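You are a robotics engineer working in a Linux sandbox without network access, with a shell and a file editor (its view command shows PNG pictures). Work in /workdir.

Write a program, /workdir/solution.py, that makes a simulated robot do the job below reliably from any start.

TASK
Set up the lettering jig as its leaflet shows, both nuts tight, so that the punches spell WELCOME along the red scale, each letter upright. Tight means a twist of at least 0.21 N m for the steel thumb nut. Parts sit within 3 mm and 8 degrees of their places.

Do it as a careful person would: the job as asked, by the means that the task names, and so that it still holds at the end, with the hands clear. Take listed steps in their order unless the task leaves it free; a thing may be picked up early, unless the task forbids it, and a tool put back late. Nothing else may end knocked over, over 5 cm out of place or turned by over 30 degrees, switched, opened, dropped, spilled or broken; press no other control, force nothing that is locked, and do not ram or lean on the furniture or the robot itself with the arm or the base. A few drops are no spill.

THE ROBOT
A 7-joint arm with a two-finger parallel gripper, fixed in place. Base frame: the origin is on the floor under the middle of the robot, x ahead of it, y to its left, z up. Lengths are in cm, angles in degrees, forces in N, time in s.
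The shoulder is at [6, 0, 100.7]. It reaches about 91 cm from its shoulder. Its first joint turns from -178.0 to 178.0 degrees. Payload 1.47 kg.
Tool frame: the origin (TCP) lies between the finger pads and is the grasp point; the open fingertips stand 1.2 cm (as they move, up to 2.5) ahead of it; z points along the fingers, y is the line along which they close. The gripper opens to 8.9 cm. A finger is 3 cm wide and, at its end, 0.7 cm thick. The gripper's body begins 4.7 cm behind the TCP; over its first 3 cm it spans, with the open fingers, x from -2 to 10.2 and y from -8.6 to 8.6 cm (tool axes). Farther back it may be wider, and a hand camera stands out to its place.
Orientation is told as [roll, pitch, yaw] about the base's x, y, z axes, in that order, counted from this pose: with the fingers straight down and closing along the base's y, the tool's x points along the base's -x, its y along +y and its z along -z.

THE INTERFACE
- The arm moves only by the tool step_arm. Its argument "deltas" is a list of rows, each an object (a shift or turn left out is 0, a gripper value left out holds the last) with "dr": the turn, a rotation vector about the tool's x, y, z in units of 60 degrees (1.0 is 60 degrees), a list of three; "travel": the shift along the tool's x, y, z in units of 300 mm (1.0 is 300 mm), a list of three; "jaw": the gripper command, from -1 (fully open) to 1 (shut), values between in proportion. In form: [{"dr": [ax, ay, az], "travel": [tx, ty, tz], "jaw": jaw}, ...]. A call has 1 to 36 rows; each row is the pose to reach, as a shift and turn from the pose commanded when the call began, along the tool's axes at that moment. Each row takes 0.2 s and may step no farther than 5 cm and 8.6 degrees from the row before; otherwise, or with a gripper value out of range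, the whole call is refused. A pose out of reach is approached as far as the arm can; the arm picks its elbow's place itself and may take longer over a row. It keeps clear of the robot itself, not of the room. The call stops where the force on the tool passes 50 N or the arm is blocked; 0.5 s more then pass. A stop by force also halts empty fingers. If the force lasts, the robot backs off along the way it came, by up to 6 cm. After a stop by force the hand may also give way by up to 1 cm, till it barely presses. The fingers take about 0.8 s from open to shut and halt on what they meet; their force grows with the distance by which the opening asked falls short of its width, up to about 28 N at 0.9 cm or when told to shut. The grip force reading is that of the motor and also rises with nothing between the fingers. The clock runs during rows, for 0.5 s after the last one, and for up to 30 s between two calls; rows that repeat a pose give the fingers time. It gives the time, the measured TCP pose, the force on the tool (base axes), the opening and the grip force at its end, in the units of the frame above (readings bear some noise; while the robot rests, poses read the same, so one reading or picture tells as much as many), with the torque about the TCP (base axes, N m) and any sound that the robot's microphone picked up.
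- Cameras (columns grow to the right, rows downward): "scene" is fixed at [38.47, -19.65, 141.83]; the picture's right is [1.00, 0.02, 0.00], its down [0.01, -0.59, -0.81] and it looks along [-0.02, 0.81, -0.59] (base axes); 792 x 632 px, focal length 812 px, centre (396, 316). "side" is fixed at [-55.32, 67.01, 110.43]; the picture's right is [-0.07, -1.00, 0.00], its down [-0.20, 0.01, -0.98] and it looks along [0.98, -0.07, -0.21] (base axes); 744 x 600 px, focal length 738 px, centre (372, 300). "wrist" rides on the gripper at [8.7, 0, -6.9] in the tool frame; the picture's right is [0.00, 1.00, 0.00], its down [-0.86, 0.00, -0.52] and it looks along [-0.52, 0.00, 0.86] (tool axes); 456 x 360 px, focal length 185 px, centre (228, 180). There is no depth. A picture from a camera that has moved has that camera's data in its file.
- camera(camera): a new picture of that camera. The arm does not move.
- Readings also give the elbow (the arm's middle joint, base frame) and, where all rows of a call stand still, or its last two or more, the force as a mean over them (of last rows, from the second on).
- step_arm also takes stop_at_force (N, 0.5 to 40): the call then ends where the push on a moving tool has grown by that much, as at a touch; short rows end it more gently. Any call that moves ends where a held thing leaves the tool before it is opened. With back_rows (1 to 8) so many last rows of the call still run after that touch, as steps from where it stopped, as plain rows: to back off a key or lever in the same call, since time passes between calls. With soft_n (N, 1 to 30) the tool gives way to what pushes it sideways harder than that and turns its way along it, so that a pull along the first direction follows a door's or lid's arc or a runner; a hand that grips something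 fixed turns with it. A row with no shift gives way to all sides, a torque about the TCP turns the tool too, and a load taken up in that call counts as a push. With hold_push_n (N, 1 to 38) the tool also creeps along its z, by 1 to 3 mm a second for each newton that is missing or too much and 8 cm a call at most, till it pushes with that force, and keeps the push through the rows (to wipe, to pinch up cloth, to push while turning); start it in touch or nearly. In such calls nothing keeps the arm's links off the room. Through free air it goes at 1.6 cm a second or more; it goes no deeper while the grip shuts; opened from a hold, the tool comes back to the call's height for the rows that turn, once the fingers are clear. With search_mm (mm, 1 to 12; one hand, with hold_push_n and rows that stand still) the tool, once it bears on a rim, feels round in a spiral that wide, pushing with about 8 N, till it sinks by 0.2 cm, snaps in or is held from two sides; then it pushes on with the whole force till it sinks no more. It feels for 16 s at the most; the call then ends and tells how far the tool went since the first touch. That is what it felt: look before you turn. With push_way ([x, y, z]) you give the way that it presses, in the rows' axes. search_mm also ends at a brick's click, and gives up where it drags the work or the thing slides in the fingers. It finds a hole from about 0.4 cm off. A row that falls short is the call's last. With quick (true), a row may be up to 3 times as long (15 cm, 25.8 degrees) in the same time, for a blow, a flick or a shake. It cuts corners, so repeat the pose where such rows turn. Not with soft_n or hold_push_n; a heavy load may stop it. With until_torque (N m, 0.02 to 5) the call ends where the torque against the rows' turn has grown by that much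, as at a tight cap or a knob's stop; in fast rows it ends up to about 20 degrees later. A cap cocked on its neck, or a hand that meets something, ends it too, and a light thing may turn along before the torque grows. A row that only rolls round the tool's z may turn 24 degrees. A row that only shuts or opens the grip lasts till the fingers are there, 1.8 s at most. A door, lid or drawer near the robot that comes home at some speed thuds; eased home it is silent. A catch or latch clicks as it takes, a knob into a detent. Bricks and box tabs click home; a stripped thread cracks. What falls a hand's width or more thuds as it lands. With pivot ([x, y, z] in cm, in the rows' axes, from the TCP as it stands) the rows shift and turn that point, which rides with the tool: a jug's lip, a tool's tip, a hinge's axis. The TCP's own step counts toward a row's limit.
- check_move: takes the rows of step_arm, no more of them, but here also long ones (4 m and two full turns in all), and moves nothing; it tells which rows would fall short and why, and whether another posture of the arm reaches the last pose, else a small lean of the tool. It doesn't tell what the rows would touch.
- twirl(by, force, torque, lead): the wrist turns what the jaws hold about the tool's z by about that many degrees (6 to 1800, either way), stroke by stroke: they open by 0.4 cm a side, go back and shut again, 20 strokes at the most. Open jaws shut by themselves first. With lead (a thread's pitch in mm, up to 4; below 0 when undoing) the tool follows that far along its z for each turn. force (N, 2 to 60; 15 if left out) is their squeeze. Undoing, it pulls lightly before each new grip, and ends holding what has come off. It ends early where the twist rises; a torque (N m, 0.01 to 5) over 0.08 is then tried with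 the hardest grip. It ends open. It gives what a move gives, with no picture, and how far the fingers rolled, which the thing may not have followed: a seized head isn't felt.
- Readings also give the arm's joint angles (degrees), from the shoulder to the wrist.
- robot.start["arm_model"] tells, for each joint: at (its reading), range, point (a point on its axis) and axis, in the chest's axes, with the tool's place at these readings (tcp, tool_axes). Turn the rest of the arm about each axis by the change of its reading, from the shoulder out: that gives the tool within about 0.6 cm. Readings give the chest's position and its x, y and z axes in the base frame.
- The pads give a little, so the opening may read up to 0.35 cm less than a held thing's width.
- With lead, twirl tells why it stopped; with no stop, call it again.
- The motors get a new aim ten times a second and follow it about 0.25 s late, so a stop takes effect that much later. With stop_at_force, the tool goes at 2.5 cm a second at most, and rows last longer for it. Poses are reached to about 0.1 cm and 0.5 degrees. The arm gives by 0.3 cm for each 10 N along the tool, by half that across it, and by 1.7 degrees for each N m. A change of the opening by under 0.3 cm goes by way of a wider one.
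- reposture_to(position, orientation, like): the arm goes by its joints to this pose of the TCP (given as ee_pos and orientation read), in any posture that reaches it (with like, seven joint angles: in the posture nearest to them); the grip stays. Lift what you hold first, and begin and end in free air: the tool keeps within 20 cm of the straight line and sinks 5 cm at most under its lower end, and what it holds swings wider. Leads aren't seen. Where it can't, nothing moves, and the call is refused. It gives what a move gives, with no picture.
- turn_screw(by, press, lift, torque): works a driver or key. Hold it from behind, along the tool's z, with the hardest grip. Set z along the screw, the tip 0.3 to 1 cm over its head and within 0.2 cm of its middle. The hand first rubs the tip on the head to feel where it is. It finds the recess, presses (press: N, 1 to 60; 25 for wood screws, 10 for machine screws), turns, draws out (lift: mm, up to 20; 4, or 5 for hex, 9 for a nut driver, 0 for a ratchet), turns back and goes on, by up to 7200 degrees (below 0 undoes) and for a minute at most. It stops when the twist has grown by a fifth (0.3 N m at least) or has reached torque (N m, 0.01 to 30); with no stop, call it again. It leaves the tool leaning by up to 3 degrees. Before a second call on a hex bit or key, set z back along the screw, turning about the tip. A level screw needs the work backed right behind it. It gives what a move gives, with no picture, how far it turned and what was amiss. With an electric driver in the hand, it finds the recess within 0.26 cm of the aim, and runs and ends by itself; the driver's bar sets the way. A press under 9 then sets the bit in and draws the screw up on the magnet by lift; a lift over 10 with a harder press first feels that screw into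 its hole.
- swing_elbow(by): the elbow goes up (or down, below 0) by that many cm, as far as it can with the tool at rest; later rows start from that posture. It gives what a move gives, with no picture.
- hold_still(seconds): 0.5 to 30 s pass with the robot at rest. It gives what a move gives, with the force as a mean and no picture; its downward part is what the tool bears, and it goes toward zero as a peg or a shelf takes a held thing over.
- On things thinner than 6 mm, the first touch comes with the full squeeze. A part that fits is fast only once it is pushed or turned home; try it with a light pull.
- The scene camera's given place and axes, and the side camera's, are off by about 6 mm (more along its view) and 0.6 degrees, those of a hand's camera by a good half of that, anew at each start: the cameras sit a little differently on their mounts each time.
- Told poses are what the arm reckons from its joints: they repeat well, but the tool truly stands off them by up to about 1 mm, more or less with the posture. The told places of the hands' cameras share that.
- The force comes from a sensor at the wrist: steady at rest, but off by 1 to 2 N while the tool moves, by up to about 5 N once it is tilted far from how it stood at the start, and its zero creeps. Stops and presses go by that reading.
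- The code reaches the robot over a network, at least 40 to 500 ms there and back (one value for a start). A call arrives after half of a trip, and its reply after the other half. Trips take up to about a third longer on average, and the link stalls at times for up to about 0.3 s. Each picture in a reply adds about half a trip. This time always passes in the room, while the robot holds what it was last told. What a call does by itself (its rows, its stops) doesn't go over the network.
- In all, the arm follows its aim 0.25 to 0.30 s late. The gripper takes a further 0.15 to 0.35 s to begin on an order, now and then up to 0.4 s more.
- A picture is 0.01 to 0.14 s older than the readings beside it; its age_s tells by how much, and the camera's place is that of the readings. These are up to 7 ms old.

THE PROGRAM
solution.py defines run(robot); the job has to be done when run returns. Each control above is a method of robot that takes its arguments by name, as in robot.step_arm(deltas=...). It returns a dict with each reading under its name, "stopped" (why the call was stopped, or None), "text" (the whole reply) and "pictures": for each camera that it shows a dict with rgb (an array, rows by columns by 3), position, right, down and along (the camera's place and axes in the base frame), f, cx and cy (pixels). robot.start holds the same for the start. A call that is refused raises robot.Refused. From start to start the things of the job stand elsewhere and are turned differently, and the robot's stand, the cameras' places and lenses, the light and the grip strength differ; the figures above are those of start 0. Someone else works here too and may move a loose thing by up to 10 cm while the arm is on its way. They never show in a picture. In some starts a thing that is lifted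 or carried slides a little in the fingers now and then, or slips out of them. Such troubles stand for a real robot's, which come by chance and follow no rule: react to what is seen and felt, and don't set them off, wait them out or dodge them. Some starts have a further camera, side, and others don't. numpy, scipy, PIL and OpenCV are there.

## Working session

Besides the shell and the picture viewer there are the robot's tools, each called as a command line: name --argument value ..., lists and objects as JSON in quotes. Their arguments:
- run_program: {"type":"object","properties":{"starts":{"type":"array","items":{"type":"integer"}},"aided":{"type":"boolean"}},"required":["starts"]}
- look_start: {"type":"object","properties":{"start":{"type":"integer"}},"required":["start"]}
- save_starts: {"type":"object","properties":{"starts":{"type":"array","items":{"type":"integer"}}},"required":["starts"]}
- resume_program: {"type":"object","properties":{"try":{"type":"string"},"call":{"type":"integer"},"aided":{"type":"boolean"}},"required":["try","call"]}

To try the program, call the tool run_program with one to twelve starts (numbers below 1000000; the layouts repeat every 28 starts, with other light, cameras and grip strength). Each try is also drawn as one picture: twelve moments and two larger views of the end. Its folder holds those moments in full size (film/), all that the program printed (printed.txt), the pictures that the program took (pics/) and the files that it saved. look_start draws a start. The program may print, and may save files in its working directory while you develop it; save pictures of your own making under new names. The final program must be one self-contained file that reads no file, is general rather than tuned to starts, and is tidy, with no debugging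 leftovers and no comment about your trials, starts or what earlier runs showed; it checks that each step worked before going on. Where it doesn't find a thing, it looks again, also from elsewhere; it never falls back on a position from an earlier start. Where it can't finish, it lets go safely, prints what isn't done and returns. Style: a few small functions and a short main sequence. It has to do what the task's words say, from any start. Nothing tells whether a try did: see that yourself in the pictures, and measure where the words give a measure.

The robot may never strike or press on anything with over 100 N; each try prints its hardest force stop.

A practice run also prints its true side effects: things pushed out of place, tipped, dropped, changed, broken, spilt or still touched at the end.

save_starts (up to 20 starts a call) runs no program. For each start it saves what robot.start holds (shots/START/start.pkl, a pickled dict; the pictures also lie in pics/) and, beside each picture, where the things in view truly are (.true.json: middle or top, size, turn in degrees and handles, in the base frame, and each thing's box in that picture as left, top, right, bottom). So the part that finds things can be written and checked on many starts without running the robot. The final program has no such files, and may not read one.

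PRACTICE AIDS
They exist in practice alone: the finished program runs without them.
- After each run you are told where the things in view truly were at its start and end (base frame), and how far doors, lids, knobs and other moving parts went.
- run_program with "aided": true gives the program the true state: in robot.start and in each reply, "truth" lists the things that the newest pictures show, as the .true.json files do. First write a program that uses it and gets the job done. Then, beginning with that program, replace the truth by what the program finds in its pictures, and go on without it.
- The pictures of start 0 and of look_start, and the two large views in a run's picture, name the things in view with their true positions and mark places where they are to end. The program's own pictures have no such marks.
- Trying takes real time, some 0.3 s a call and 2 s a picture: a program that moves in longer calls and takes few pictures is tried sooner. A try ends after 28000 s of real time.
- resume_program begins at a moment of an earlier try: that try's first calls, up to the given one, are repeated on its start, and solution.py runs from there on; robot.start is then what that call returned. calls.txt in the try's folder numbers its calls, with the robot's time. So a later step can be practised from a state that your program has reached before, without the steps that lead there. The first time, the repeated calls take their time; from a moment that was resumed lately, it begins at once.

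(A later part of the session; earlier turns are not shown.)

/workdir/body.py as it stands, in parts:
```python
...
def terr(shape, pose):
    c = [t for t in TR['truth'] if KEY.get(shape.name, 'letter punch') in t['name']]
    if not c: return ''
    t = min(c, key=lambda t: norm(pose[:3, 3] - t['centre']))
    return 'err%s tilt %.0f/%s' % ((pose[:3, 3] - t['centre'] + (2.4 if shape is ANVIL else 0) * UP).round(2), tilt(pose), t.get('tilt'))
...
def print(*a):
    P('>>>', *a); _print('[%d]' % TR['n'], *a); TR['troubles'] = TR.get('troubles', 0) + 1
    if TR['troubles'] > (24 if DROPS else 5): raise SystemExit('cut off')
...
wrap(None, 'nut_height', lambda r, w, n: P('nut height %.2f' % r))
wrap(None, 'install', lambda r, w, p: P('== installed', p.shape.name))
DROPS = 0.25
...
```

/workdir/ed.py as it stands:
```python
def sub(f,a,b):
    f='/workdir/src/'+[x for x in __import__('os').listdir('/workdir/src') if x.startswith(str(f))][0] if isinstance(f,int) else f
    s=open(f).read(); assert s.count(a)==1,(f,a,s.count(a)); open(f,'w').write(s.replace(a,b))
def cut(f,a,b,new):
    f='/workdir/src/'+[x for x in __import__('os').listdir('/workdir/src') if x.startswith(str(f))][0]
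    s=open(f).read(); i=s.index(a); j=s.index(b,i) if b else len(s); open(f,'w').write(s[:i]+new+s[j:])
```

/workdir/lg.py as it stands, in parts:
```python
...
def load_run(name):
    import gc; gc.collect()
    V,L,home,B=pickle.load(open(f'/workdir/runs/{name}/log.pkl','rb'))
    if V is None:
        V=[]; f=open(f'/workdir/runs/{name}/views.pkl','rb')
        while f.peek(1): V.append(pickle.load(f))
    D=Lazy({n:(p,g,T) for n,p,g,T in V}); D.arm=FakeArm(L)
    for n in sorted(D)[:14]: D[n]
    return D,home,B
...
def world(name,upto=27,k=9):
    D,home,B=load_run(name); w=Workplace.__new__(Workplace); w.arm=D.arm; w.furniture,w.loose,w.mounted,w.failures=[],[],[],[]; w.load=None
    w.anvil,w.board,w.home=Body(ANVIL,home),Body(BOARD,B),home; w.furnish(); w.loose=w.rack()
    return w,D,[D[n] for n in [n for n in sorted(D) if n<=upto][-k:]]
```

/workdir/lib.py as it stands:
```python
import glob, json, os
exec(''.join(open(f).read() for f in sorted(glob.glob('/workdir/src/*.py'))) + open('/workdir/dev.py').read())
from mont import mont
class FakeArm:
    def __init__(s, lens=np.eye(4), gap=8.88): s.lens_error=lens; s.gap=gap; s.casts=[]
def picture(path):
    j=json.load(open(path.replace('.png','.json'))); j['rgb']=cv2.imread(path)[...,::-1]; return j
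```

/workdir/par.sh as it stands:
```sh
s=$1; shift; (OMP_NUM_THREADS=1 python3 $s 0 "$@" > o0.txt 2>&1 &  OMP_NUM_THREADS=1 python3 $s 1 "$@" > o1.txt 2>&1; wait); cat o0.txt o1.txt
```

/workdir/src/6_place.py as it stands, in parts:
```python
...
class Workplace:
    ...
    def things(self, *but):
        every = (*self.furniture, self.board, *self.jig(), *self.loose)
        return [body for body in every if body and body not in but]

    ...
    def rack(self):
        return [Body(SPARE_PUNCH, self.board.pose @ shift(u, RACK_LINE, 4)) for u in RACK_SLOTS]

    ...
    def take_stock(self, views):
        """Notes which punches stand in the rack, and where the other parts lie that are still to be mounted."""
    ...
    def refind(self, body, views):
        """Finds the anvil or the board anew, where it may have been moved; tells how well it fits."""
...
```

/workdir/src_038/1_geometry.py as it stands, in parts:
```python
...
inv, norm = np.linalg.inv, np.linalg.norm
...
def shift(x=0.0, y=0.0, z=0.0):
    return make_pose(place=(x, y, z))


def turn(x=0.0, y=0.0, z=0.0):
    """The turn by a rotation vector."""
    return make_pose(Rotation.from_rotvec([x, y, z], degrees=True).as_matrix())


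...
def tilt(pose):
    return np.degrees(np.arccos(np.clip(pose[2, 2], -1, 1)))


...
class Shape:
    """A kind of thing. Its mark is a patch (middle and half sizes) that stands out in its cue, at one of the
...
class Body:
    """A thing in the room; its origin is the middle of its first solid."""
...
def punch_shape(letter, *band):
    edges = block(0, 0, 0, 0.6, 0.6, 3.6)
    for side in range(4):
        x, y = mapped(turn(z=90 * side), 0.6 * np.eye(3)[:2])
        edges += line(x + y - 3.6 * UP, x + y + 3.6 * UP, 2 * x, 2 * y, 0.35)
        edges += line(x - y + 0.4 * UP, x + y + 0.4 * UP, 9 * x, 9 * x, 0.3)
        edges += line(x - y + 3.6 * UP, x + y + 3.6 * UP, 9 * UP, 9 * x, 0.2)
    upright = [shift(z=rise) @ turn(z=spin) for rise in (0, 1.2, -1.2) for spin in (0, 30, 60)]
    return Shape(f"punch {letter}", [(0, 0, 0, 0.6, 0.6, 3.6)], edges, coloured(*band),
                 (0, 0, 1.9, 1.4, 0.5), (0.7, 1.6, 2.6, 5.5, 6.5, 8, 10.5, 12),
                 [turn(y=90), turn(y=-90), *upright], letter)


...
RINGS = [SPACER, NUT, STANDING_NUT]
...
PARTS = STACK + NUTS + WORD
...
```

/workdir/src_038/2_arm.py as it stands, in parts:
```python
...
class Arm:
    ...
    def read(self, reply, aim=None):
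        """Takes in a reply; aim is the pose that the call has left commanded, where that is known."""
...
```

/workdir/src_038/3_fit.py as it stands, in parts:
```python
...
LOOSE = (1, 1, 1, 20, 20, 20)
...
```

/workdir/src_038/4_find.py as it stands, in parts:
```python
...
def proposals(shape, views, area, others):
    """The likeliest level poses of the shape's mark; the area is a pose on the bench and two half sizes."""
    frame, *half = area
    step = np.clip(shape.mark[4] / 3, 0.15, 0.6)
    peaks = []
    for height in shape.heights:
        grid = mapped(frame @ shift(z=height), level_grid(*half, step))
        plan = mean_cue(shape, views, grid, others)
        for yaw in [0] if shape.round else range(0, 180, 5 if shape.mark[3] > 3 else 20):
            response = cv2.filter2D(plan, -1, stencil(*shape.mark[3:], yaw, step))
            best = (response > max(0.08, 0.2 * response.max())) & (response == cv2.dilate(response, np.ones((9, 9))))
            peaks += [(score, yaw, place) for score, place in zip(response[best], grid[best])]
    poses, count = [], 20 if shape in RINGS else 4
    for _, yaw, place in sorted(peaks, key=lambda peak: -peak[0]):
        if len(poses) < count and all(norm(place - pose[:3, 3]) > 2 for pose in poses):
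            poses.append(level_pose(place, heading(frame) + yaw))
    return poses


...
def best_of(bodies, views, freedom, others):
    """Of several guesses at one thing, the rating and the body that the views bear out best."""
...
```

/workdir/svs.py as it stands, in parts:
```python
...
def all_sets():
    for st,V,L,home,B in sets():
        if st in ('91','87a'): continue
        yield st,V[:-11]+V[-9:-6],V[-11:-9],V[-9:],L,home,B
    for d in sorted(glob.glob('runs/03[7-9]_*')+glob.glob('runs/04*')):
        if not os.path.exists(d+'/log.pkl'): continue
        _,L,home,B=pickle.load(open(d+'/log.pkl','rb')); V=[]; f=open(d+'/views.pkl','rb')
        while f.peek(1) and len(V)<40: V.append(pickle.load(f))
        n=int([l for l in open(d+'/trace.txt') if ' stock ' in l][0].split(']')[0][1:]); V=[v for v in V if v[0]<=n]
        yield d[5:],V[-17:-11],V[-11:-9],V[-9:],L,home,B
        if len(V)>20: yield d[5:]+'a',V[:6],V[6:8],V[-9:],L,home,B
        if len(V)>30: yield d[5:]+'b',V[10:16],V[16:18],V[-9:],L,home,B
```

View /workdir/pics/a.png

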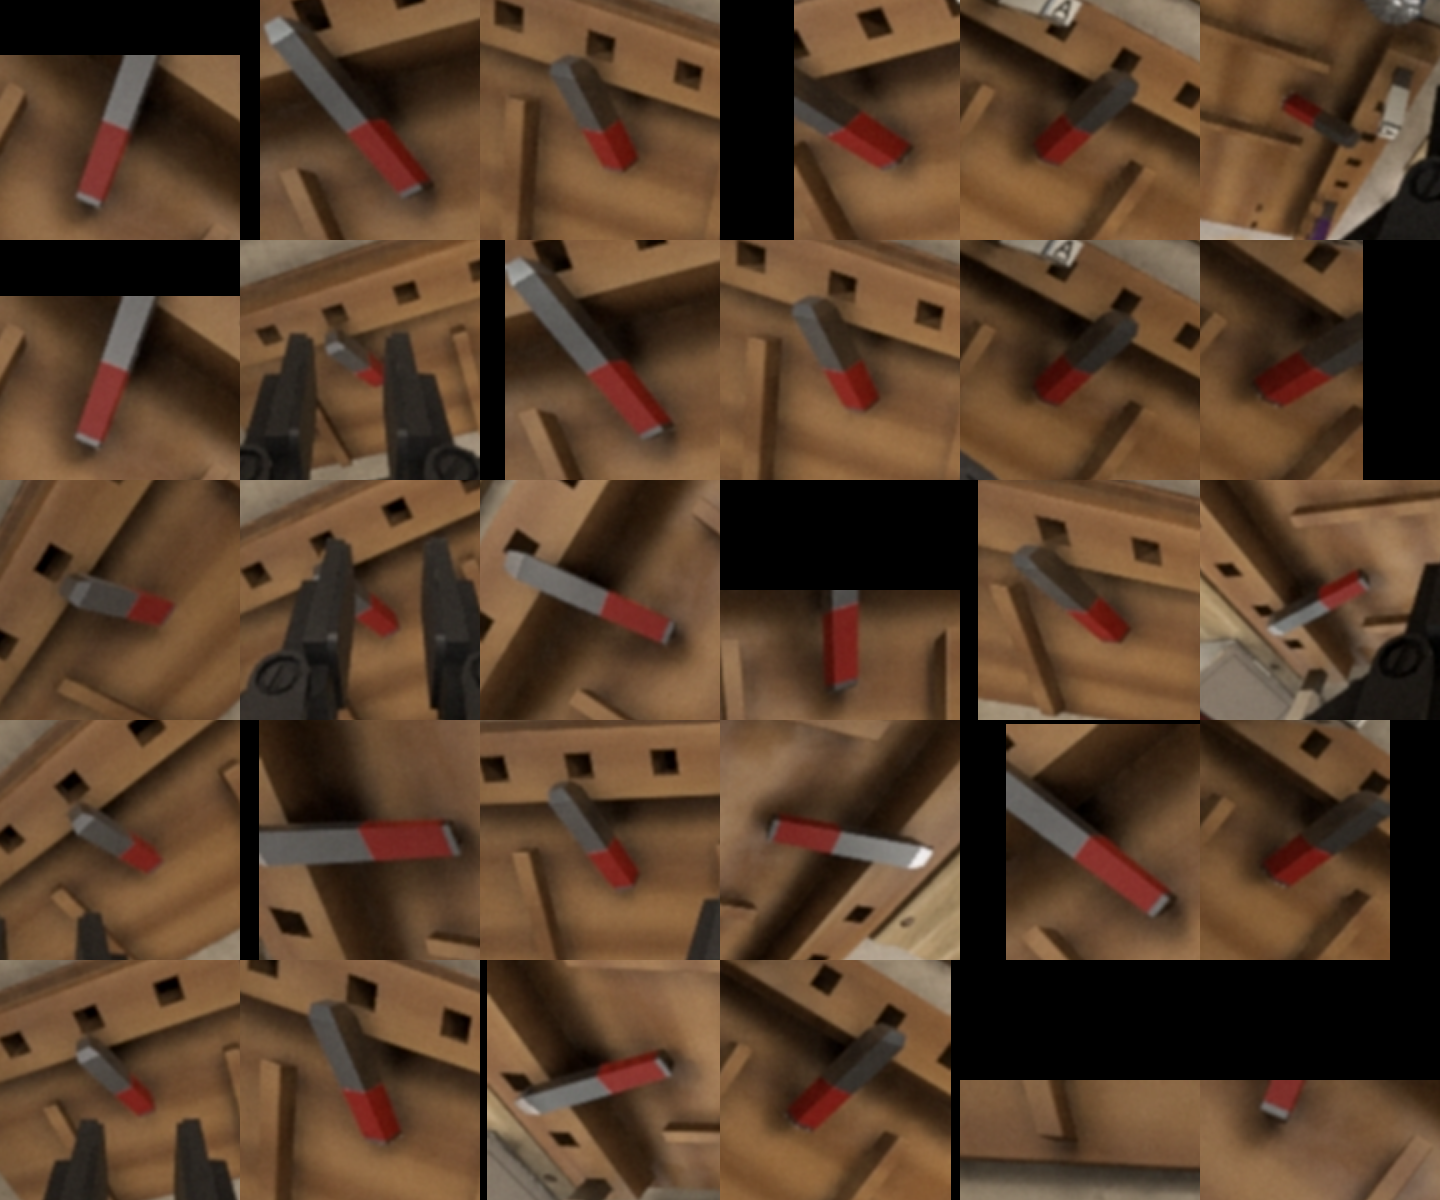

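```bash
cd /workdir && cat > p1.py <<'E'
from ed import *
sub(1,'''    return Shape(f"punch {letter}"''','''    lying = [shift(z=-0.4) @ turn(z=way) @ turn(y=lean) for way in (-10, 10, 170, 190) for lean in (40, 70, 90, 110)]
    return Shape(f"punch {letter}"''')
sub(1,"[turn(y=90), turn(y=-90), *upright], letter)","upright + lying, letter)")
sub(4,"20 if shape in RINGS else 4","20 if shape in RINGS else 8 if shape.letter else 4")
E
python3 p1.py; cat > t59.py <<'E'
from lg import *
import sys,re,time
part=int(sys.argv[1]); i=0
if len(sys.argv)>2: exec(open(sys.argv[2]).read())
COL=dict(W='blue',E='red',L='yellow',C='green',O='orange',M='purple')
for d in sorted(glob.glob('runs/03[1-38-9]_*')+glob.glob('runs/04*')):
    if not os.path.exists(d+'/log.pkl'): continue
    T=open(d+'/trace.txt').read().split('\n')
    for j,l in enumerate(T):
        if ' stock ' not in l: continue
        done=sum('== installed' in x for x in T[:j])
        if done<6 or '031_start24' in d: continue
        i+=1
        if i%2!=part: continue
        n=int(l[1:l.index(']')]); w,D,vs=world(d[5:],n,12)
        w.mounted=PARTS[:done]
        w.refind(w.anvil,vs); t0=time.time(); w.take_stock(vs)
        tr=[t for v in vs for t in v.truth if 'letter punch' in t['name']]
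        out=[]
        for b in w.loose:
            if b.shape.letter and not any(norm(b.place-r.place)<0.3 for r in w.rack()):
                t=min(tr,key=lambda t:norm(b.place-t['centre'])); out.append('%s d%.1f tilt %.0f/%s %.2f'%(b.shape.letter,norm(b.place-t['centre']),tilt(b.pose),t['tilt'],best_of([Body(b.shape,b.pose)],vs,LOOSE,w.things(b))[0]))
        miss=13-done-sum(bool(b.shape.letter) for b in w.loose)
        if out or miss: print(d[5:],n,'MISS'*miss,out,'%.0fs'%(time.time()-t0),flush=True)
E
sh par.sh t59.py | sort
```

```text
031_start4 392  ['O d0.2 tilt 1/0 0.79'] 6s
031_start6 273  ['W d0.1 tilt 1/0 0.74'] 6s
033_start102 817  ['E d0.5 tilt 3/3 0.32'] 12s
033_start102 847  ['E d0.8 tilt 1/0 0.31'] 11s
033_start102 883  ['E d2.3 tilt 4/0 0.00'] 11s
033_start102 907  ['E d0.3 tilt 2/0 0.60'] 10s
033_start102 937  ['E d0.1 tilt 3/0 0.67'] 10s
033_start84 584  ['E d0.1 tilt 79/82 0.76'] 5s
033_start84 704  ['E d0.3 tilt 109/100 0.63'] 11s
033_start84 734  ['E d0.1 tilt 101/100 0.81'] 6s
033_start84 764  ['E d0.1 tilt 106/100 0.85'] 6s
033_start84 794  ['E d0.1 tilt 101/100 0.80'] 6s
038_start207 468 MISS [] 10s
038_start207 577  ['E d0.4 tilt 106/112 0.49'] 10s
038_start207 661  ['E d0.4 tilt 108/112 0.50'] 11s
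038_start207 685  ['E d0.2 tilt 116/112 0.82'] 7s
038_start207 709  ['E d0.2 tilt 116/112 0.64'] 11s
038_start207 733  ['E d0.7 tilt 114/112 0.33'] 11s
038_start207 787  ['E d0.3 tilt 95/90 0.61'] 11s
```

```bash
cd /workdir && ls && wc -l src/*.py && cat body.py && cat mk.sh && cat dev.py
```

```text
__pycache__
base.py
body.py
body_insert.py
close.py
dbg.py
dev.py
e1.py
e2.py
e3.py
e4.py
ed.py
errs.py
geo.py
hand.pkl
jj.py
lab_nut.py
lab_nut2.py
lg.py
lib.py
logs.py
mk.sh
mksv.py
mont.py
nut.pkl
nutdata.py
o0.txt
o1.txt
o46.txt
o57.txt
p1.py
par.sh
pics
ref.pkl
rimset.py
runs
shots
solution.py
solution_dbg.py
src
src_033
src_038
src_old28
start0
sv
sv_rough.pk
svs.py
t1.py
t10.py
t11.py
t12.py
t13.py
t14.py
t15.py
t16.py
t17.py
t18.py
t19.py
t2.py
t20.py
t21.py
t22.py
t23.py
t24.py
t25.py
t26.py
t27.py
t28.py
t29.py
t3.py
t30.py
t31.py
t32.py
t33.py
t34.py
t35.py
t36.py
t37.py
t38.py
t4.py
t40.py
t41.py
t42.py
t43.py
t44.py
t45.py
t46.py
t47.py
t48.py
t49.py
t5.py
t50.py
t51.py
t52.py
t53.py
t54.py
t55.py
t56.py
t57.py
t58.py
t59.py
t6.py
t7.py
t8.py
t9.py
tab.py
tmp_target.py
tr.sh
trace_body.py
truth.py
v1.py
  382 src/1_geometry.py
   86 src/2_arm.py
  128 src/3_fit.py
  138 src/4_find.py
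  148 src/5_plan.py
  294 src/6_place.py
  257 src/7_job.py
 1433 total


# ---- tracing
TR = dict(w=None, truth=[], views=[], n=0)
KEY = {'door plate': 'plate', 'guide bar': 'bar', 'spacer': 'spacer', 'thumb nut': 'nut', 'anvil': 'anvil', 'punch board': 'board'}
def terr(shape, pose):
    c = [t for t in TR['truth'] if KEY.get(shape.name, 'letter punch') in t['name']]
    if not c: return ''
    t = min(c, key=lambda t: norm(pose[:3, 3] - t['centre']))
    return 'err%s tilt %.0f/%s' % ((pose[:3, 3] - t['centre'] + (2.4 if shape is ANVIL else 0) * UP).round(2), tilt(pose), t.get('tilt'))
def brd(p):
    w = TR['w']; return mapped(inv(w.board.pose), p).round(1) if w and w.board else p
def wrap(owner, name, after=None, before=None):
    f = getattr(owner, name) if owner else globals()[name]
    def g(*a, **k):
        if before: before(*a, **k)
        r = f(*a, **k)
        if after: after(r, *a, **k)
        return r
    setattr(owner, name, g) if owner else globals().__setitem__(name, g)
def P(*a): _print('[%d]' % TR['n'], *a, file=open('trace.txt', 'a'))
_print = print
def print(*a):
    P('>>>', *a); _print('[%d]' % TR['n'], *a); TR['troubles'] = TR.get('troubles', 0) + 1
    if TR['troubles'] > (24 if DROPS else 5): raise SystemExit('cut off')
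wrap(Workplace, '__init__', before=lambda w, r: TR.update(w=w))
wrap(Workplace, 'take_stock', lambda r, w, v: P('stock', ''.join(b.shape.letter or '-' for b in w.loose[:9]), [(b.shape.name[-3:], *brd(b.place).tolist(), round(tilt(b.pose))) for b in w.loose[9:]]))
wrap(Workplace, 'survey', lambda r, w: P('survey lens', six(w.arm.lens_error), 'anvil', six(w.anvil.pose), 'board', six(w.board.pose)))
wrap(Workplace, 'feel_rise', lambda r, w: P('rise %.2f' % r, 'level %.2f' % w.level, brd(w.arm.tool[:3, 3]), w.arm.force, six(w.arm.lens_error)))
wrap(Workplace, 'refind', lambda r, w, b, v: P('refind', b.shape.name, '%.2f' % r, six(inv(b.pose if w.home is None else w.home) @ b.pose), [round(radius(mapped(b.pose, (u, 0, 0))), 1) for u in STUDS], terr(b.shape, b.pose)))
wrap(Workplace, 'refit_anvil', lambda r, w, v, o=(): P('  anvil', len(v), six(inv(TR['a0']) @ TR['fitted'])[[0, 1, 5]], 'share %.2f' % TR['share'], terr(ANVIL, w.anvil.pose)), lambda w, v, o=(): TR.update(a0=w.anvil.pose))
wrap(None, 'fit', lambda r, *a, **k: TR.update(share=r[0], fitted=a[0][0].pose))
wrap(None, 'rating', lambda r, b, *a, **k: TR['ratings'].append(round(float(r), 2)) if 'ratings' in TR else None)
wrap(None, 'read_letter', lambda r, *a: TR.update(letter=r))
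wrap(Workplace, 'inspect', lambda r, w, b: P('inspect', b.shape.name, r, brd(b.place), 'ratings', TR['ratings'][0], max(TR['ratings']), len(TR['ratings']), terr(b.shape, b.pose), TR.get('letter') if b.shape.letter else '', 'in anvil %s' % six(inv(w.anvil.pose) @ b.pose) if inside(b.place, w.anvil, 5) else ''), lambda w, b: TR.update(ratings=[]))
wrap(Workplace, 'measure_load', lambda r, w, v: P('  load', six(inv(TR['h0']) @ w.load.pose), terr(w.load.shape, v.tool @ w.load.pose)), lambda w, v: TR.update(h0=w.load.pose))
def _grip(g, b, *a):
    P('grip', b.shape.name, None if not g else 'cost %.2f direct %s open %.1f lean %.0f wrist %.0f spare %.1f hold %s cpu %.0f' % (g.cost, g.direct, g.opening, 180 - tilt(g.tool), wrist_turn(g.tool), spare_reach(g.tool), six(inv(g.tool) @ g.pose)[:3], time.process_time() - TR['t']))
wrap(None, 'best_grip', _grip, lambda *a: TR.update(t=time.process_time()))
wrap(None, 'take', before=lambda *a: TR.update(ratings=[]))
wrap(None, 'close_on', lambda r, w, t, *a: P('  closed gap', w.arm.gap, 'off', six(inv(t) @ w.arm.tool)[:3], 'F', w.arm.force, 'hover', TR.get('ratings', [])[-1:]))
wrap(None, 'lower', lambda r, w, g, d: P('  lower', r, 'drop %.2f' % d, (w.arm.tool - g)[:3, 3], turn_of(inv(g) @ w.arm.tool), 'F', w.arm.force))
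wrap(Arm, 'wiggle', lambda r, a: P('    wiggle', (a.tool - TR['t0'])[:3, 3], 'z %.2f' % TR['t0'][2, 3], (a.stopped or '')[:70]), lambda a: TR.update(t0=a.tool))
wrap(Arm, 'repose', before=lambda a, t: TR['n'] > 8 and P('REPOSE', a.joints, a.stopped))
wrap(Arm, 'search', lambda r, a, m: P('    search', (a.tool - TR['t0'])[:3, 3], 'z %.2f' % TR['t0'][2, 3], (a.stopped or '')[:70]), lambda a, m: TR.update(t0=a.tool))
wrap(None, 'set_aside', lambda r, w: P('set aside', brd(w.loose[0].place)))
wrap(None, 'nut_height', lambda r, w, n: P('nut height %.2f' % r))
wrap(None, 'install', lambda r, w, p: P('== installed', p.shape.name))
DROPS = 0.25
_hover = hover
def hover(w, goal):
    rng = TR.setdefault('rng', np.random.default_rng(int(abs(w.anvil.place[0]) * 1e5) + 1))
    target = goal @ inv(w.load.pose)
    if norm((target - w.arm.aim)[:2, 3]) > 12 and inside(goal[:3, 3], w.anvil, 5) and rng.random() < DROPS * (1 if w.load.shape.letter else 1.4):
        poses = route(w.arm.aim, target)
        lifts = np.pad([w.headroom(pose) for pose in poses], 2)
        poses = [shift(z=lifts[k:k + 5].max()) @ pose for k, pose in enumerate(poses)]
        k = rng.integers(1, min(len(poses), 25)); poses = poses[:1] * 3 + poses[1:k + 3]
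        rows = as_rows([inv(w.arm.aim) @ p for p in poses]); rows[-3]['jaw'] = float(1 - 2 * (w.arm.gap + 0.8) / WIDEST)
        try: w.arm.read(w.arm.robot.step_arm(deltas=rows))
        except w.arm.robot.Refused: return _hover(w, goal)
        P('DROP', w.load.shape.name, brd((w.arm.tool @ w.load.pose)[:3, 3])); raise Trouble('dropped')
    return _hover(w, goal)
_run = run
def run(robot):
    class R:
        start, Refused = robot.start, robot.Refused
        def __getattr__(s, k):
            def f(**a):
                TR['n'] += 1
                r = getattr(robot, k)(**a)
                if TR['n'] > (1200 if DROPS else 800): raise SystemExit('cut off')
                if k == 'camera': TR['truth'] = r.get('truth', []); TR['views'].append(1); pickle.dump((TR['n'], r['pictures']['wrist'], TR['w'].arm.gap, TR['truth']), f := open('views.pkl', 'ab')); f.close()
                if k != 'camera': t = make_pose(Rotation.from_euler('xyz', r['orientation'], degrees=True).as_matrix(), r['ee_pos']) @ FINGERS_DOWN; _print(TR['n'], r['t'], k[:4], len(a.get('deltas', ())), np.round(r['joint angles']).astype(int), 'r %.0f z %.0f lean %.0f wrist %.0f spare %.1f' % (radius(t[:3, 3]), t[2, 3], 180 - tilt(t), wrist_turn(t), spare_reach(t)), round(wrist_bend(t)), [l[:150] for l in r['text'].split('\n') if 'out of reach' in l] or '', file=open('joints.txt', 'a'))
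                if any(s in r['text'] for s in ('crack', 'thud', 'click')): P('  SOUND', [l[:100] for l in r['text'].split('\n') if any(s in l for s in ('crack', 'thud', 'click'))])
                if k == 'twirl': P('  twirl', r['stopped'], r['ee_pos'], r['torque'])
                if k == 'step_arm' and r['stopped'] and 'stop_at_force' not in a and 'search_mm' not in a: P('  STOP', r['stopped'], r['ee_pos'], r['ft_force'])
                return r
            return f
    t0 = time.time()
    try: _run(R())
    except SystemExit: _print('cut off')
    except Exception: import traceback; P(traceback.format_exc()); _print('CRASH', traceback.format_exc()[-200:])
    finally:
        w = TR['w']; P('real %.0f cpu %.0f pictures %d MB %d' % (time.time() - t0, time.process_time(), len(TR['views']), __import__('resource').getrusage(0).ru_maxrss / 1024))
        pickle.dump((None, w.arm.lens_error, w.home, w.board and w.board.pose), open('log.pkl', 'wb'))
cd /workdir; cat src/*.py dev.py body.py > solution.py; python3 -m py_compile solution.py


# ---- development helpers
import pickle, time
np.set_printoptions(precision=2, suppress=True, linewidth=160)
def draw(view, bodies, name=None, others=(), sc=2):
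    im = cv2.resize(np.clip(view.image ** 2 / 255, 0, 255).astype(np.uint8)[..., ::-1], None, fx=sc, fy=sc, interpolation=cv2.INTER_CUBIC)
    for b in bodies:
        P, _ = visible_edges(view, b, others)
        for p in view.pixels(mapped(b.pose, P)):
            cv2.circle(im, tuple(((p + .5) * sc - .5).round().astype(int).tolist()), 1, (0, 255, 0), -1)
    if name: cv2.imwrite(name, im)
    return im
def six(T): return np.r_[T[:3, 3], turn_of(T)].round(2)
```

```bash
cd /workdir && cat src/1_geometry.py src/2_arm.py
```

```text
"""Sets up the lettering jig: plate, spacers, guide bar, thumb nuts, then the punches of WELCOME.

Lengths are in cm, angles in degrees, forces in N. A pose is a 4 x 4 matrix in the base frame.
Every part is found by fitting its edges to pictures of the wrist camera, is measured again in
the fingers, and is set down under force watch.
"""
import collections
import functools
import itertools

import cv2
import numpy as np
from scipy.spatial.transform import Rotation

inv, norm = np.linalg.inv, np.linalg.norm
UP = np.array([0.0, 0.0, 1.0])
SPOT = cv2.getStructuringElement(cv2.MORPH_ELLIPSE, (17, 17))


class Trouble(Exception):
    """A step did not work out."""


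# ---------------------------------------------------------------- poses

def make_pose(axes=np.eye(3), place=(0, 0, 0)):
    pose = np.eye(4)
    pose[:3, :3], pose[:3, 3] = axes, place
    return pose


def shift(x=0.0, y=0.0, z=0.0):
    return make_pose(place=(x, y, z))


def turn(x=0.0, y=0.0, z=0.0):
    """The turn by a rotation vector."""
    return make_pose(Rotation.from_rotvec([x, y, z], degrees=True).as_matrix())


def turn_of(pose):
    return Rotation.from_matrix(pose[:3, :3]).as_rotvec(degrees=True)


def mapped(pose, points):
    return np.asarray(points) @ pose[:3, :3].T + pose[:3, 3]


def wrapped(angle):
    return (angle + 180) % 360 - 180


def bearing(vector):
    return np.degrees(np.arctan2(vector[1], vector[0]))


def heading(pose):
    return bearing(pose[:3, 0])


def tilt(pose):
    return np.degrees(np.arccos(np.clip(pose[2, 2], -1, 1)))


def level_pose(place, yaw):
    return shift(*place) @ turn(z=yaw)


def level_grid(half_x, half_y, step):
    xs, ys = (step * np.arange(-round(h / step), round(h / step) + 1) for h in (half_x, half_y))
    return np.stack([*np.meshgrid(xs, ys), np.zeros((len(ys), len(xs)))], axis=-1)


def blend(start, end, share):
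    """The pose that lies this share of the way from start to end."""
    step = inv(start) @ end
    return start @ shift(*share * step[:3, 3]) @ turn(*share * turn_of(step))


# ---------------------------------------------------------------- shapes
# An edge sample is a point, its tangent and the normals of its two faces, scaled by their widths.
# A solid is a middle, three half sizes and a flag that makes it a cylinder about z.

def line(start, end, face_a, face_b, spacing=0.6):
    start, end = np.array(start, float), np.array(end, float)
    length = norm(end - start)
    shares = np.linspace(0, 1, max(2, round(length / spacing)) + 2)[1:-1]
    return [[*(start + s * (end - start)), *(end - start) / length, *face_a, *face_b] for s in shares]


def rectangle(x, y, z, half_x, half_y, face=UP, side=0.0):
    """The outline of a level face, with side faces of that height, or of a marking on it."""
    edges = []
    for sign in (-1, 1):
        faces = [(0, sign * side, 0), (sign * side, 0, 0)] if side else [9 * face] * 2
        edges += line((x - half_x, y + sign * half_y, z), (x + half_x, y + sign * half_y, z), 9 * face, faces[0])
        edges += line((x + sign * half_x, y - half_y, z), (x + sign * half_x, y + half_y, z), 9 * face, faces[1])
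    return edges


def circle(x, y, z, radius, face=UP, side=0.0, count=16):
    edges = []
    for angle in np.linspace(0, 2 * np.pi, count, endpoint=False):
        out = np.array([np.cos(angle), np.sin(angle), 0])
        edges.append([*(radius * out + (x, y, z)), *np.cross(UP, out), *9 * face, *(side * out if side else 9 * face)])
    return edges


def block(x, y, z, half_x, half_y, half_z):
    return (rectangle(x, y, z + half_z, half_x, half_y, UP, 2 * half_z)
            + rectangle(x, y, z - half_z, half_x, half_y, -UP, 2 * half_z))


def ring(radius, rims, bore, half_z, side):
    """The edges of a ring with rims at two heights; with next to no side, only those count that make its outline."""
    return [edge for s, z in zip((-1, 1), rims) for edge in circle(0, 0, z, radius, s * UP, side, 28)
            + circle(0, 0, s * half_z, bore, s * UP, count=20)]


def arch(y, radius):
    """The upper edge of a wheel whose axle lies along y."""
    outs = [np.array([np.sin(angle), 0, np.cos(angle)]) for angle in np.radians(range(-70, 71, 10))]
    return [[*(radius * out + (0, y, 0)), *np.cross(out, (0, 1, 0)), *9 * out, *9 * out] for out in outs]


def surface(solids):
    """Points on the faces of the solids."""
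    points = []
    for *middle, half_x, half_y, half_z, is_round in solids:
        half = np.array([half_x, half_y, half_z])
        axes = [np.linspace(-h, h, int(2 * h / max(0.6, half.min() / 2)) + 2) for h in half]
        grid = np.stack(np.meshgrid(*axes), axis=-1).reshape(-1, 3)
        grid = grid[(np.abs(grid) == half).any(1)]
        if is_round:
            grid[:, :2] /= np.maximum(norm(grid[:, :2], axis=1, keepdims=True) / half_x, 1)
        points.append(grid + middle)
    return np.vstack(points)


def coloured(hue, strength, tolerance=14):
    """A cue: how much each pixel of a view has this hue."""
    return lambda view: (np.exp(-(wrapped(view.hue - hue) / tolerance) ** 2)
                         * np.minimum(view.strength / strength, 1) ** 2)


def blackness(view):
    return np.clip(4 - 5 * view.brightness, 0, 1) * np.exp(-(view.strength / 0.12) ** 2)


def bores(view):
    """A cue: small dark spots on grey ground."""
    ground = cv2.morphologyEx(view.brightness, cv2.MORPH_CLOSE, SPOT)
    colour = cv2.morphologyEx(view.strength, cv2.MORPH_OPEN, SPOT)
    return np.clip(3.5 * (1 - view.brightness / ground), 0, 1) * np.exp(-(colour / 0.09) ** 2)


def glints(view):
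    """A cue: small bright spots without colour."""
    ground = cv2.morphologyEx(view.brightness, cv2.MORPH_OPEN, SPOT)
    return np.clip(5 * (1 - ground / view.brightness), 0, 1) * np.exp(-(view.strength / 0.15) ** 2)


class Shape:
    """A kind of thing. Its mark is a patch (middle and half sizes) that stands out in its cue, at one of the
    heights over the bench; its stances are the ways in which it may lie, its turns those that leave it alike."""

    def __init__(self, name, solids, edges=(), cue=None, mark=None, heights=(), stances=(), letter=None, flips=(0, 180)):
        self.name, self.cue, self.mark, self.heights, self.stances = name, cue, mark, heights, stances
        self.solids = np.array([[*solid, 0][:7] for solid in solids], float)
        self.edges, self.points = np.array(edges, float), surface(self.solids)
        self.half, self.round, self.letter = self.solids[0, 3:6], bool(self.solids[0, 6]), letter
        self.turns = [np.eye(4)] if letter else [turn(x=flip) @ turn(z=spin) for flip in flips
                                                 for spin in range(0, 360, 15 if self.round else 180)]

    def edges_from(self, eye):
        """The edge samples, with the outline that a round part shows to this eye."""
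        if not self.round:
            return self.edges
        toward = eye * (1, 1, 0) / (norm(eye[:2]) + 1e-9)
        outline = [self.edges]
        for sign in (-1, 1) if norm(eye[:2]) > 0.3 * norm(eye) else ():
            out = self.half[0] * (sign * np.cross(UP, toward) + toward * self.half[0] / norm(eye[:2]))
            outline.append(line(out - self.half[2] * UP, out + self.half[2] * UP, 9 * toward, 9 * toward, 0.3))
        return np.vstack(outline)

    def mark_from(self, eye):
        """Points on the mark; a punch bears it on its sides, which an eye over its head can't see."""
        patch = level_grid(1, 1, 0.25).reshape(-1, 3) * 0.6 * (*self.mark[3:], 0)
        if self.letter:
            side = turn(z=bearing(eye)) @ shift(x=self.half[0]) @ turn(y=90)
            patch = mapped(side, patch if norm(eye[:2]) > 0.3 * norm(eye) else patch[:0])
        return patch + self.mark[:3]


class Body:
    """A thing in the room; its origin is the middle of its first solid."""

    def __init__(self, shape, pose):
        self.shape, self.pose = shape, pose

    @property
    def place(self):
        return self.pose[:3, 3]


def punch_shape(letter, *band):
    edges = block(0, 0, 0, 0.6, 0.6, 3.6)
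    for side in range(4):
        x, y = mapped(turn(z=90 * side), 0.6 * np.eye(3)[:2])
        edges += line(x + y - 3.6 * UP, x + y + 3.6 * UP, 2 * x, 2 * y, 0.35)
        edges += line(x - y + 0.4 * UP, x + y + 0.4 * UP, 9 * x, 9 * x, 0.3)
        edges += line(x - y + 3.6 * UP, x + y + 3.6 * UP, 9 * UP, 9 * x, 0.2)
    upright = [shift(z=rise) @ turn(z=spin) for rise in (0, 1.2, -1.2) for spin in (0, 30, 60)]
    lying = [shift(z=-0.4) @ turn(z=way) @ turn(y=lean) for way in (-10, 10, 170, 190) for lean in (40, 70, 90, 110)]
    return Shape(f"punch {letter}", [(0, 0, 0, 0.6, 0.6, 3.6)], edges, coloured(*band),
                 (0, 0, 1.9, 1.4, 0.5), (0.7, 1.6, 2.6, 5.5, 6.5, 8, 10.5, 12),
                 upright + lying, letter)


STUDS = (-9.4, 9.4)
SLOTS = 2.0 * np.arange(-3, 4)
RACK_SLOTS = 4.4 * np.arange(-4, 5)
RACK_LINE = 7.0
EITHER_WAY = [turn(z=0), turn(z=180)]
ANY_TILT = ([turn(z=0)] + [turn(z=way + lean) @ turn(x=lean) for way in range(0, 360, 60) for lean in (20, 45)]
            + [turn(z=way) @ turn(x=90) for way in range(0, 180, 45)])

ANVIL = Shape("anvil", [(0, 0, 0, 11.3, 3.95, 0.9)] + [(x, 0, 3.35, 0.4, 0.4, 2.45, 1) for x in STUDS],
              block(0, 0, 0, 11.29, 3.94, 0.9) + rectangle(0, -3.12, 0.9, 7.22, 0.79),
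              coloured(6, 0.3, 20), (0, -3.12, 0.9, 7.2, 0.75), range(-6, 11, 2), EITHER_WAY)
BOARD = Shape("punch board",
              [(0, 0, 0, 21, 9.5, 0.4), (0, RACK_LINE, 1.5, 19.5, 1.8, 1.1)]
              + [(x, -3.4, 0.9, 0.4, 5.5, 0.5) for x in (-14, -2)]
              + [(x, 0, 0.9, 0.3, 0.3, 0.5, 1) for x in (13.5, 18.5)],
              block(0, 0, 0, 21, 9.5, 0.4) + rectangle(0, RACK_LINE, 2.6, 19.5, 1.8, UP, 2.2),
              coloured(56, 0.2, 25), (0, 0, 0.4, 21, 9.5), (0.8,), EITHER_WAY)
PLATE = Shape("door plate", [(0, 0, 0, 10.8, 1.8, 0.15)],
              block(0, 0, 0, 10.8, 1.8, 0.15) + [e for x in STUDS for e in circle(x, 0, 0.15, 0.46)],
              coloured(76, 0.3), (0, 0, 0.15, 10.8, 1.8), (0.3, 1.2, 2.1, 3.5), [turn(x=x) for x in (0, -15, 15)])
BAR = Shape("guide bar", [(0, 0, 0, 10.8, 1.6, 0.8)],
            block(0, 0, 0, 10.8, 1.6, 0.8) + [e for x in SLOTS for e in rectangle(x, 0, 0.8, 0.63, 0.63)]
            + [e for x in STUDS for e in rectangle(x, 0, 0.8, 0.455, 0.455)],
            coloured(213, 0.15, 25), (0, 0, 0, 10.8, 1.6), (0.8, 1.7, 2.6, 4), [turn(x=x) for x in (0, -20, 20)])
SPACER = Shape("spacer", [(0, 0, 0, 1.1, 1.1, 0.7, 1)], ring(1.06, (-0.64, 0.64), 0.44, 0.7, 1.4),
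               blackness, (0, 0, 0, 1.0, 1.0), (0.8, 1.6, 2.6, 3.7), ANY_TILT)
NUT = Shape("thumb nut", [(0, 0, 0, 1.35, 1.35, 0.6, 1)], ring(1.37, (-0.26, 0.6), 0.38, 0.6, 0.01),
            bores, (0, 0, 0.6, 0.3, 0.3), (1.2, 1.5, 1.8, 2.1, 2.4, 3.1, 3.5, 4.4, 6.3), ANY_TILT, flips=(0,))
BOSS = Shape("boss under a thumb nut", [(0, 0, -0.43, 0.9, 0.9, 0.17)], circle(0, 0, -0.6, 0.89, -UP, count=28),
             glints, (0, -0.8, -0.48, 0.9, 0.1))
STANDING_NUT = Shape("nut on its rim", [(0, 0, 0, 1.35, 0.43, 1.35)], arch(0.43, 1.37) + arch(-0.43, 1.37),
                     glints, (0, 0, 1.25, 1.0, 0.43), (2.6, 3.4, 4.4), [turn(z=0)])
PUNCHES = {letter: punch_shape(letter, *band) for letter, band in
           dict(C=(139, 0.3), E=(15, 0.45), L=(81, 0.55), M=(-53, 0.3), O=(59, 0.55), W=(-111, 0.22, 24)).items()}
RINGS = [SPACER, NUT, STANDING_NUT]
ANVIL_BED = Shape("anvil without its studs", ANVIL.solids[:1])
SPARE_PUNCH = Shape("spare punch", [(0, 0, 0, 0.6, 0.6, 3.6)])
BENCH = Shape("bench", [(0, 0, -20, 150, 150, 20)])
LEDGE = Shape("leaflet's foot", [(-0.5, 13.5, 0.4, 21.5, 6.1, 0.5)])
LEAFLET = Shape("leaflet", [(-0.5, 2.5, 2, 22, 2.5, 3), (-0.5, 2.5, 18, 22, 3.2, 13)])
LEAFLET_SEAT = shift(0, 9.5, 0) @ turn(x=-26.8)

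# The parts in the leaflet's order, at their seats in the anvil's frame; the nuts start at the top of the thread.
STACK = [Body(PLATE, shift(z=1.05)), *(Body(SPACER, shift(u, 0, 1.9)) for u in STUDS), Body(BAR, shift(z=3.4))]
NUTS = [Body(NUT, shift(u, 0, 5.6)) for u in STUDS]
WORD = [Body(PUNCHES[letter], shift(u, 0, 4.8)) for letter, u in zip("WELCOME", SLOTS)]
PARTS = STACK + NUTS + WORD
NUT_HOME = 4.8


def crossing(points, way, pose, solids, margin=0.0):
    """Where lines through the points enter and leave the solids, taken as boxes; in multiples of their way."""
    start = mapped(inv(pose), points).T[:, None] - solids.T[:3, :, None]
    way = np.atleast_2d(way @ pose[:3, :3]).T[:, None] + 1e-9
    middle, spread = -start / way, (solids.T[3:6, :, None] + margin) / np.abs(way)
    return (middle - spread).max(0), (middle + spread).min(0)


def hidden(points, eye, pose, solids, margin=0.0):
    """Which points lie behind one of the solids."""
    enter, leave = crossing(points, eye - points, pose, solids, margin)
    return ((enter < leave) & (enter < 1) & (leave > 0.25 / norm(eye - points, axis=1))).any(0)


def apart(shape, pose, other):
    """How far the points of a shape lie on average from where they would in the other pose."""
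    return norm(mapped(pose, shape.points) - mapped(other, shape.points), axis=1).mean()


def inside(point, body, margin):
    enter, leave = crossing(point[None], UP, body.pose, body.shape.solids, margin)
    return ((enter < 0) & (leave > 0)).any()


def sinkage(points, bodies, margin=0.0, way=UP):
    """How far each point has to go that way to be beyond all the bodies, grown by the margin."""
    depths = np.full(len(points), -99.0)
    for body in bodies:
        enter, leave = crossing(points, way, body.pose, body.shape.solids, margin)
        depths = np.maximum(depths, np.where(enter < leave, leave, -99).max(0))
    return depths


# ---------------------------------------------------------------- the robot's build

SHOULDER = np.array([6.0, 0.0, 100.7])
FINGERS_DOWN = turn(y=180)
WIDEST = 8.88
OVERREACH = 0.07  # The stretched arm stands this much farther out than it reads.
LENS = shift(8.685, 0, -6.97) @ turn(y=-31.15) @ turn(z=90)


def tip_length(gap):
    """How far the fingertips stand ahead of the tool point."""
    return np.interp(gap, [0, 1.1, 2.2, 3.3, 4.4, 6.7, WIDEST], [2.45, 2.52, 2.53, 2.5, 2.4, 1.98, 1.24])


def hand_solids(gap):
    """Boxes round the fingers, their links, the gripper's body and the camera, in the tool frame."""
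    tip = tip_length(gap)
    solids = [(0, 0, -6.5, 2.1, 3.8, 1.8, 0), (-1.5, 0, -16, 6, 5.3, 8, 0), (9, 0, -8.6, 1.9, 1.9, 2.3, 0)]
    for half_x, inner, outer, start, end in ((1.53, 0, 0.7, 0, 5.5), (1.0, 0.7, 1.35, 0.85, 5.5),
                                             (1.9, 0.25, 2.6, 3.7, 7), (1.9, 1, 4.15, 5, 10)):
        solids += [(0, side * (gap + inner + outer) / 2, tip - (start + end) / 2,
                    half_x, (outer - inner) / 2, (end - start) / 2, 0) for side in (-1, 1)]
    return np.array(solids)


@functools.cache
def hand_points(gap):
    return surface(hand_solids(gap))


def spare_reach(tool):
    """By how much the arm could stretch further in this tool pose."""
    axis = tool[:3, 2]
    way = SHOULDER - tool[:3, 3] + 24.7 * axis
    along = way @ axis
    return 64.85 - np.hypot(along, norm(way - along * axis) - 7.6)


def radius(place):
    return norm((place - SHOULDER)[:2])


def wrist_turn(tool):
    """How far the camera's side of the hand is turned from pointing away from the robot."""
    return wrapped(hand_heading(tool) - bearing(tool[:3, 3] - SHOULDER))


def hand_heading(tool):
    return bearing(tool[:3, 1]) + 90


def hand_pose(place, yaw, lean=0.0):
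    """Fingers down with the camera toward yaw; a lean swings the fingertips that way."""
    return level_pose(place, yaw) @ turn(x=180) @ turn(y=lean)


def wrist_bend(tool):
    """About the angle between forearm and fingers; where it passes zero, the wrist may flip over."""
    lean = np.degrees(np.arcsin(np.cos(np.radians(bearing(tool[:3, 2]) - bearing(tool[:3, 3] - SHOULDER)))
                                * norm(tool[:2, 2])))
    wrist = tool[:3, 3] - 24.7 * tool[:3, 2] - SHOULDER
    return 55 - 0.95 * spare_reach(tool) - 1.15 * lean + 1.2 * bearing((norm(wrist[:2]), wrist[2]))


def within_reach(tool):
    return 0.8 < spare_reach(tool) < 40 and abs(wrist_turn(tool)) < 150


def tipped(tool, pivot, angle):
    """The tool pose swung about a point, so that the wrist comes nearer to the robot."""
    frame = level_pose(pivot, bearing(pivot - SHOULDER))
    return frame @ turn(y=-angle) @ inv(frame) @ tool


def viewpoint(target, distance, side=0.0, lean=0.0):
    """A tool pose in reach that shows the target clear of the fingers, with the camera turned to a side."""
    sight = mapped(LENS, distance * np.array([0, -0.26, 0.966]))
    tool = hand_pose(target, bearing(target - SHOULDER) + side, lean) @ shift(*-sight)
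    poses = (tipped(tool, target, angle) for angle in sorted(range(-45, 46, 3), key=abs))
    return next((pose for pose in poses if within_reach(pose) and wrist_bend(pose) > 15), tool)


# ---------------------------------------------------------------- the arm

def as_rows(steps):
    return [{"travel": (step[:3, 3] / 30).tolist(), "dr": (turn_of(step) / 60).tolist()} for step in steps]


class Arm:
    """Moves the tool to poses and keeps the latest readings."""

    def __init__(self, robot):
        self.robot = robot
        self.offset = np.zeros(3)
        self.lens_error, self.casts = np.eye(4), []
        self.read(robot.start)

    def read(self, reply, aim=None):
        """Takes in a reply; aim is the pose that the call has left commanded, where that is known."""
        axes = Rotation.from_euler("xyz", reply["orientation"], degrees=True).as_matrix()
        self.tool = make_pose(axes, reply["ee_pos"] + self.offset) @ FINGERS_DOWN
        self.gap, self.joints = reply["finger_gap"], reply["joint angles"]
        self.force, self.torque = np.array(reply["ft_force"]), np.array(reply["torque"])
        self.stopped, self.text = reply["stopped"], reply["text"]
        if aim is not None and (norm((aim - self.tool)[:3, 3]) > 0.9 or norm(turn_of(inv(aim) @ self.tool)) > 4):
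            self.stopped = self.stopped or "it fell short of its aim"
        self.aim = self.tool if aim is None or self.stopped else blend(aim, self.tool, 0.4)
        if "left the tool" in (self.stopped or ""):
            raise Trouble("the part slipped out of the fingers")

    def look(self):
        """A picture of the wrist camera, whose told place also sharpens the tool's reading."""
        view = View(self.robot.camera(camera="wrist")["pictures"]["wrist"], self)
        self.offset += 0.3 * (view.tool[:3, 3] - self.tool[:3, 3])
        self.tool = view.tool
        return view

    def follow(self, poses, gap=None, **options):
        """Runs through the poses, a row each."""
        for first in range(0, len(poses), 36):
            steps = [inv(self.aim) @ pose for pose in poses[first:first + 36]]
            rows = as_rows(steps)
            if gap is not None:
                rows[0]["jaw"] = float(np.clip(1 - 2 * gap / WIDEST, -1, 1))
            self.read(self.robot.step_arm(deltas=rows, **options), self.aim @ steps[-1])
            if self.stopped:
                return False
        return True

    def move(self, *targets, pace=4.0, gap=None, **options):
        """Goes straight from target to target; tells whether it got through without a stop."""
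        poses = [self.aim]
        for target in targets:
            step = inv(poses[-1]) @ target
            count = int(max(norm(step[:3, 3]) / pace, norm(turn_of(step)) / 7.5)) + 1
            poses += [blend(poses[-1], target, k / count) for k in range(1, count + 1)]
        return self.follow(poses[1:], gap, **options)

    def feel(self, *targets, force, pace=0.25):
        """Goes along the targets till it meets this force; tells whether it met any."""
        return not self.move(*targets, pace=pace, stop_at_force=force)

    def set_gap(self, gap):
        self.follow([self.aim] * 2, gap)

    def press(self, rows, **options):
        """Runs the rows while pressing down lightly."""
        way = (-UP @ self.aim[:3, :3]).tolist()
        self.read(self.robot.step_arm(deltas=rows, hold_push_n=6, push_way=way, **options))

    def search(self, millimetres):
        """Feels round for a hole."""
        self.press([{}] * 3, search_mm=millimetres)

    def wiggle(self):
        """Shakes down a part that binds, or that has found only one of its two studs."""
        phases = np.linspace(0, 2 * np.pi, 31)[1:]
        self.press(as_rows(shift(0.08 * np.sin(5 * a), 0.22 * np.sin(2 * a)) @ turn(z=0.6 * np.sin(3 * a)) for a in phases))

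    def repose(self, tool):
        """Goes to a pose in free air with the elbow up and the wrist well inside its range."""
        way = tool[:3, 3] - SHOULDER
        like = [bearing(way), 25, 0, 85, 0, 70, -wrist_turn(tool)]
        angles = Rotation.from_matrix((tool @ inv(FINGERS_DOWN))[:3, :3]).as_euler("xyz", degrees=True)
        self.read(self.robot.reposture_to(position=(tool[:3, 3] - self.offset).tolist(),
                                          orientation=angles.tolist(), like=[float(a) for a in like]))
```

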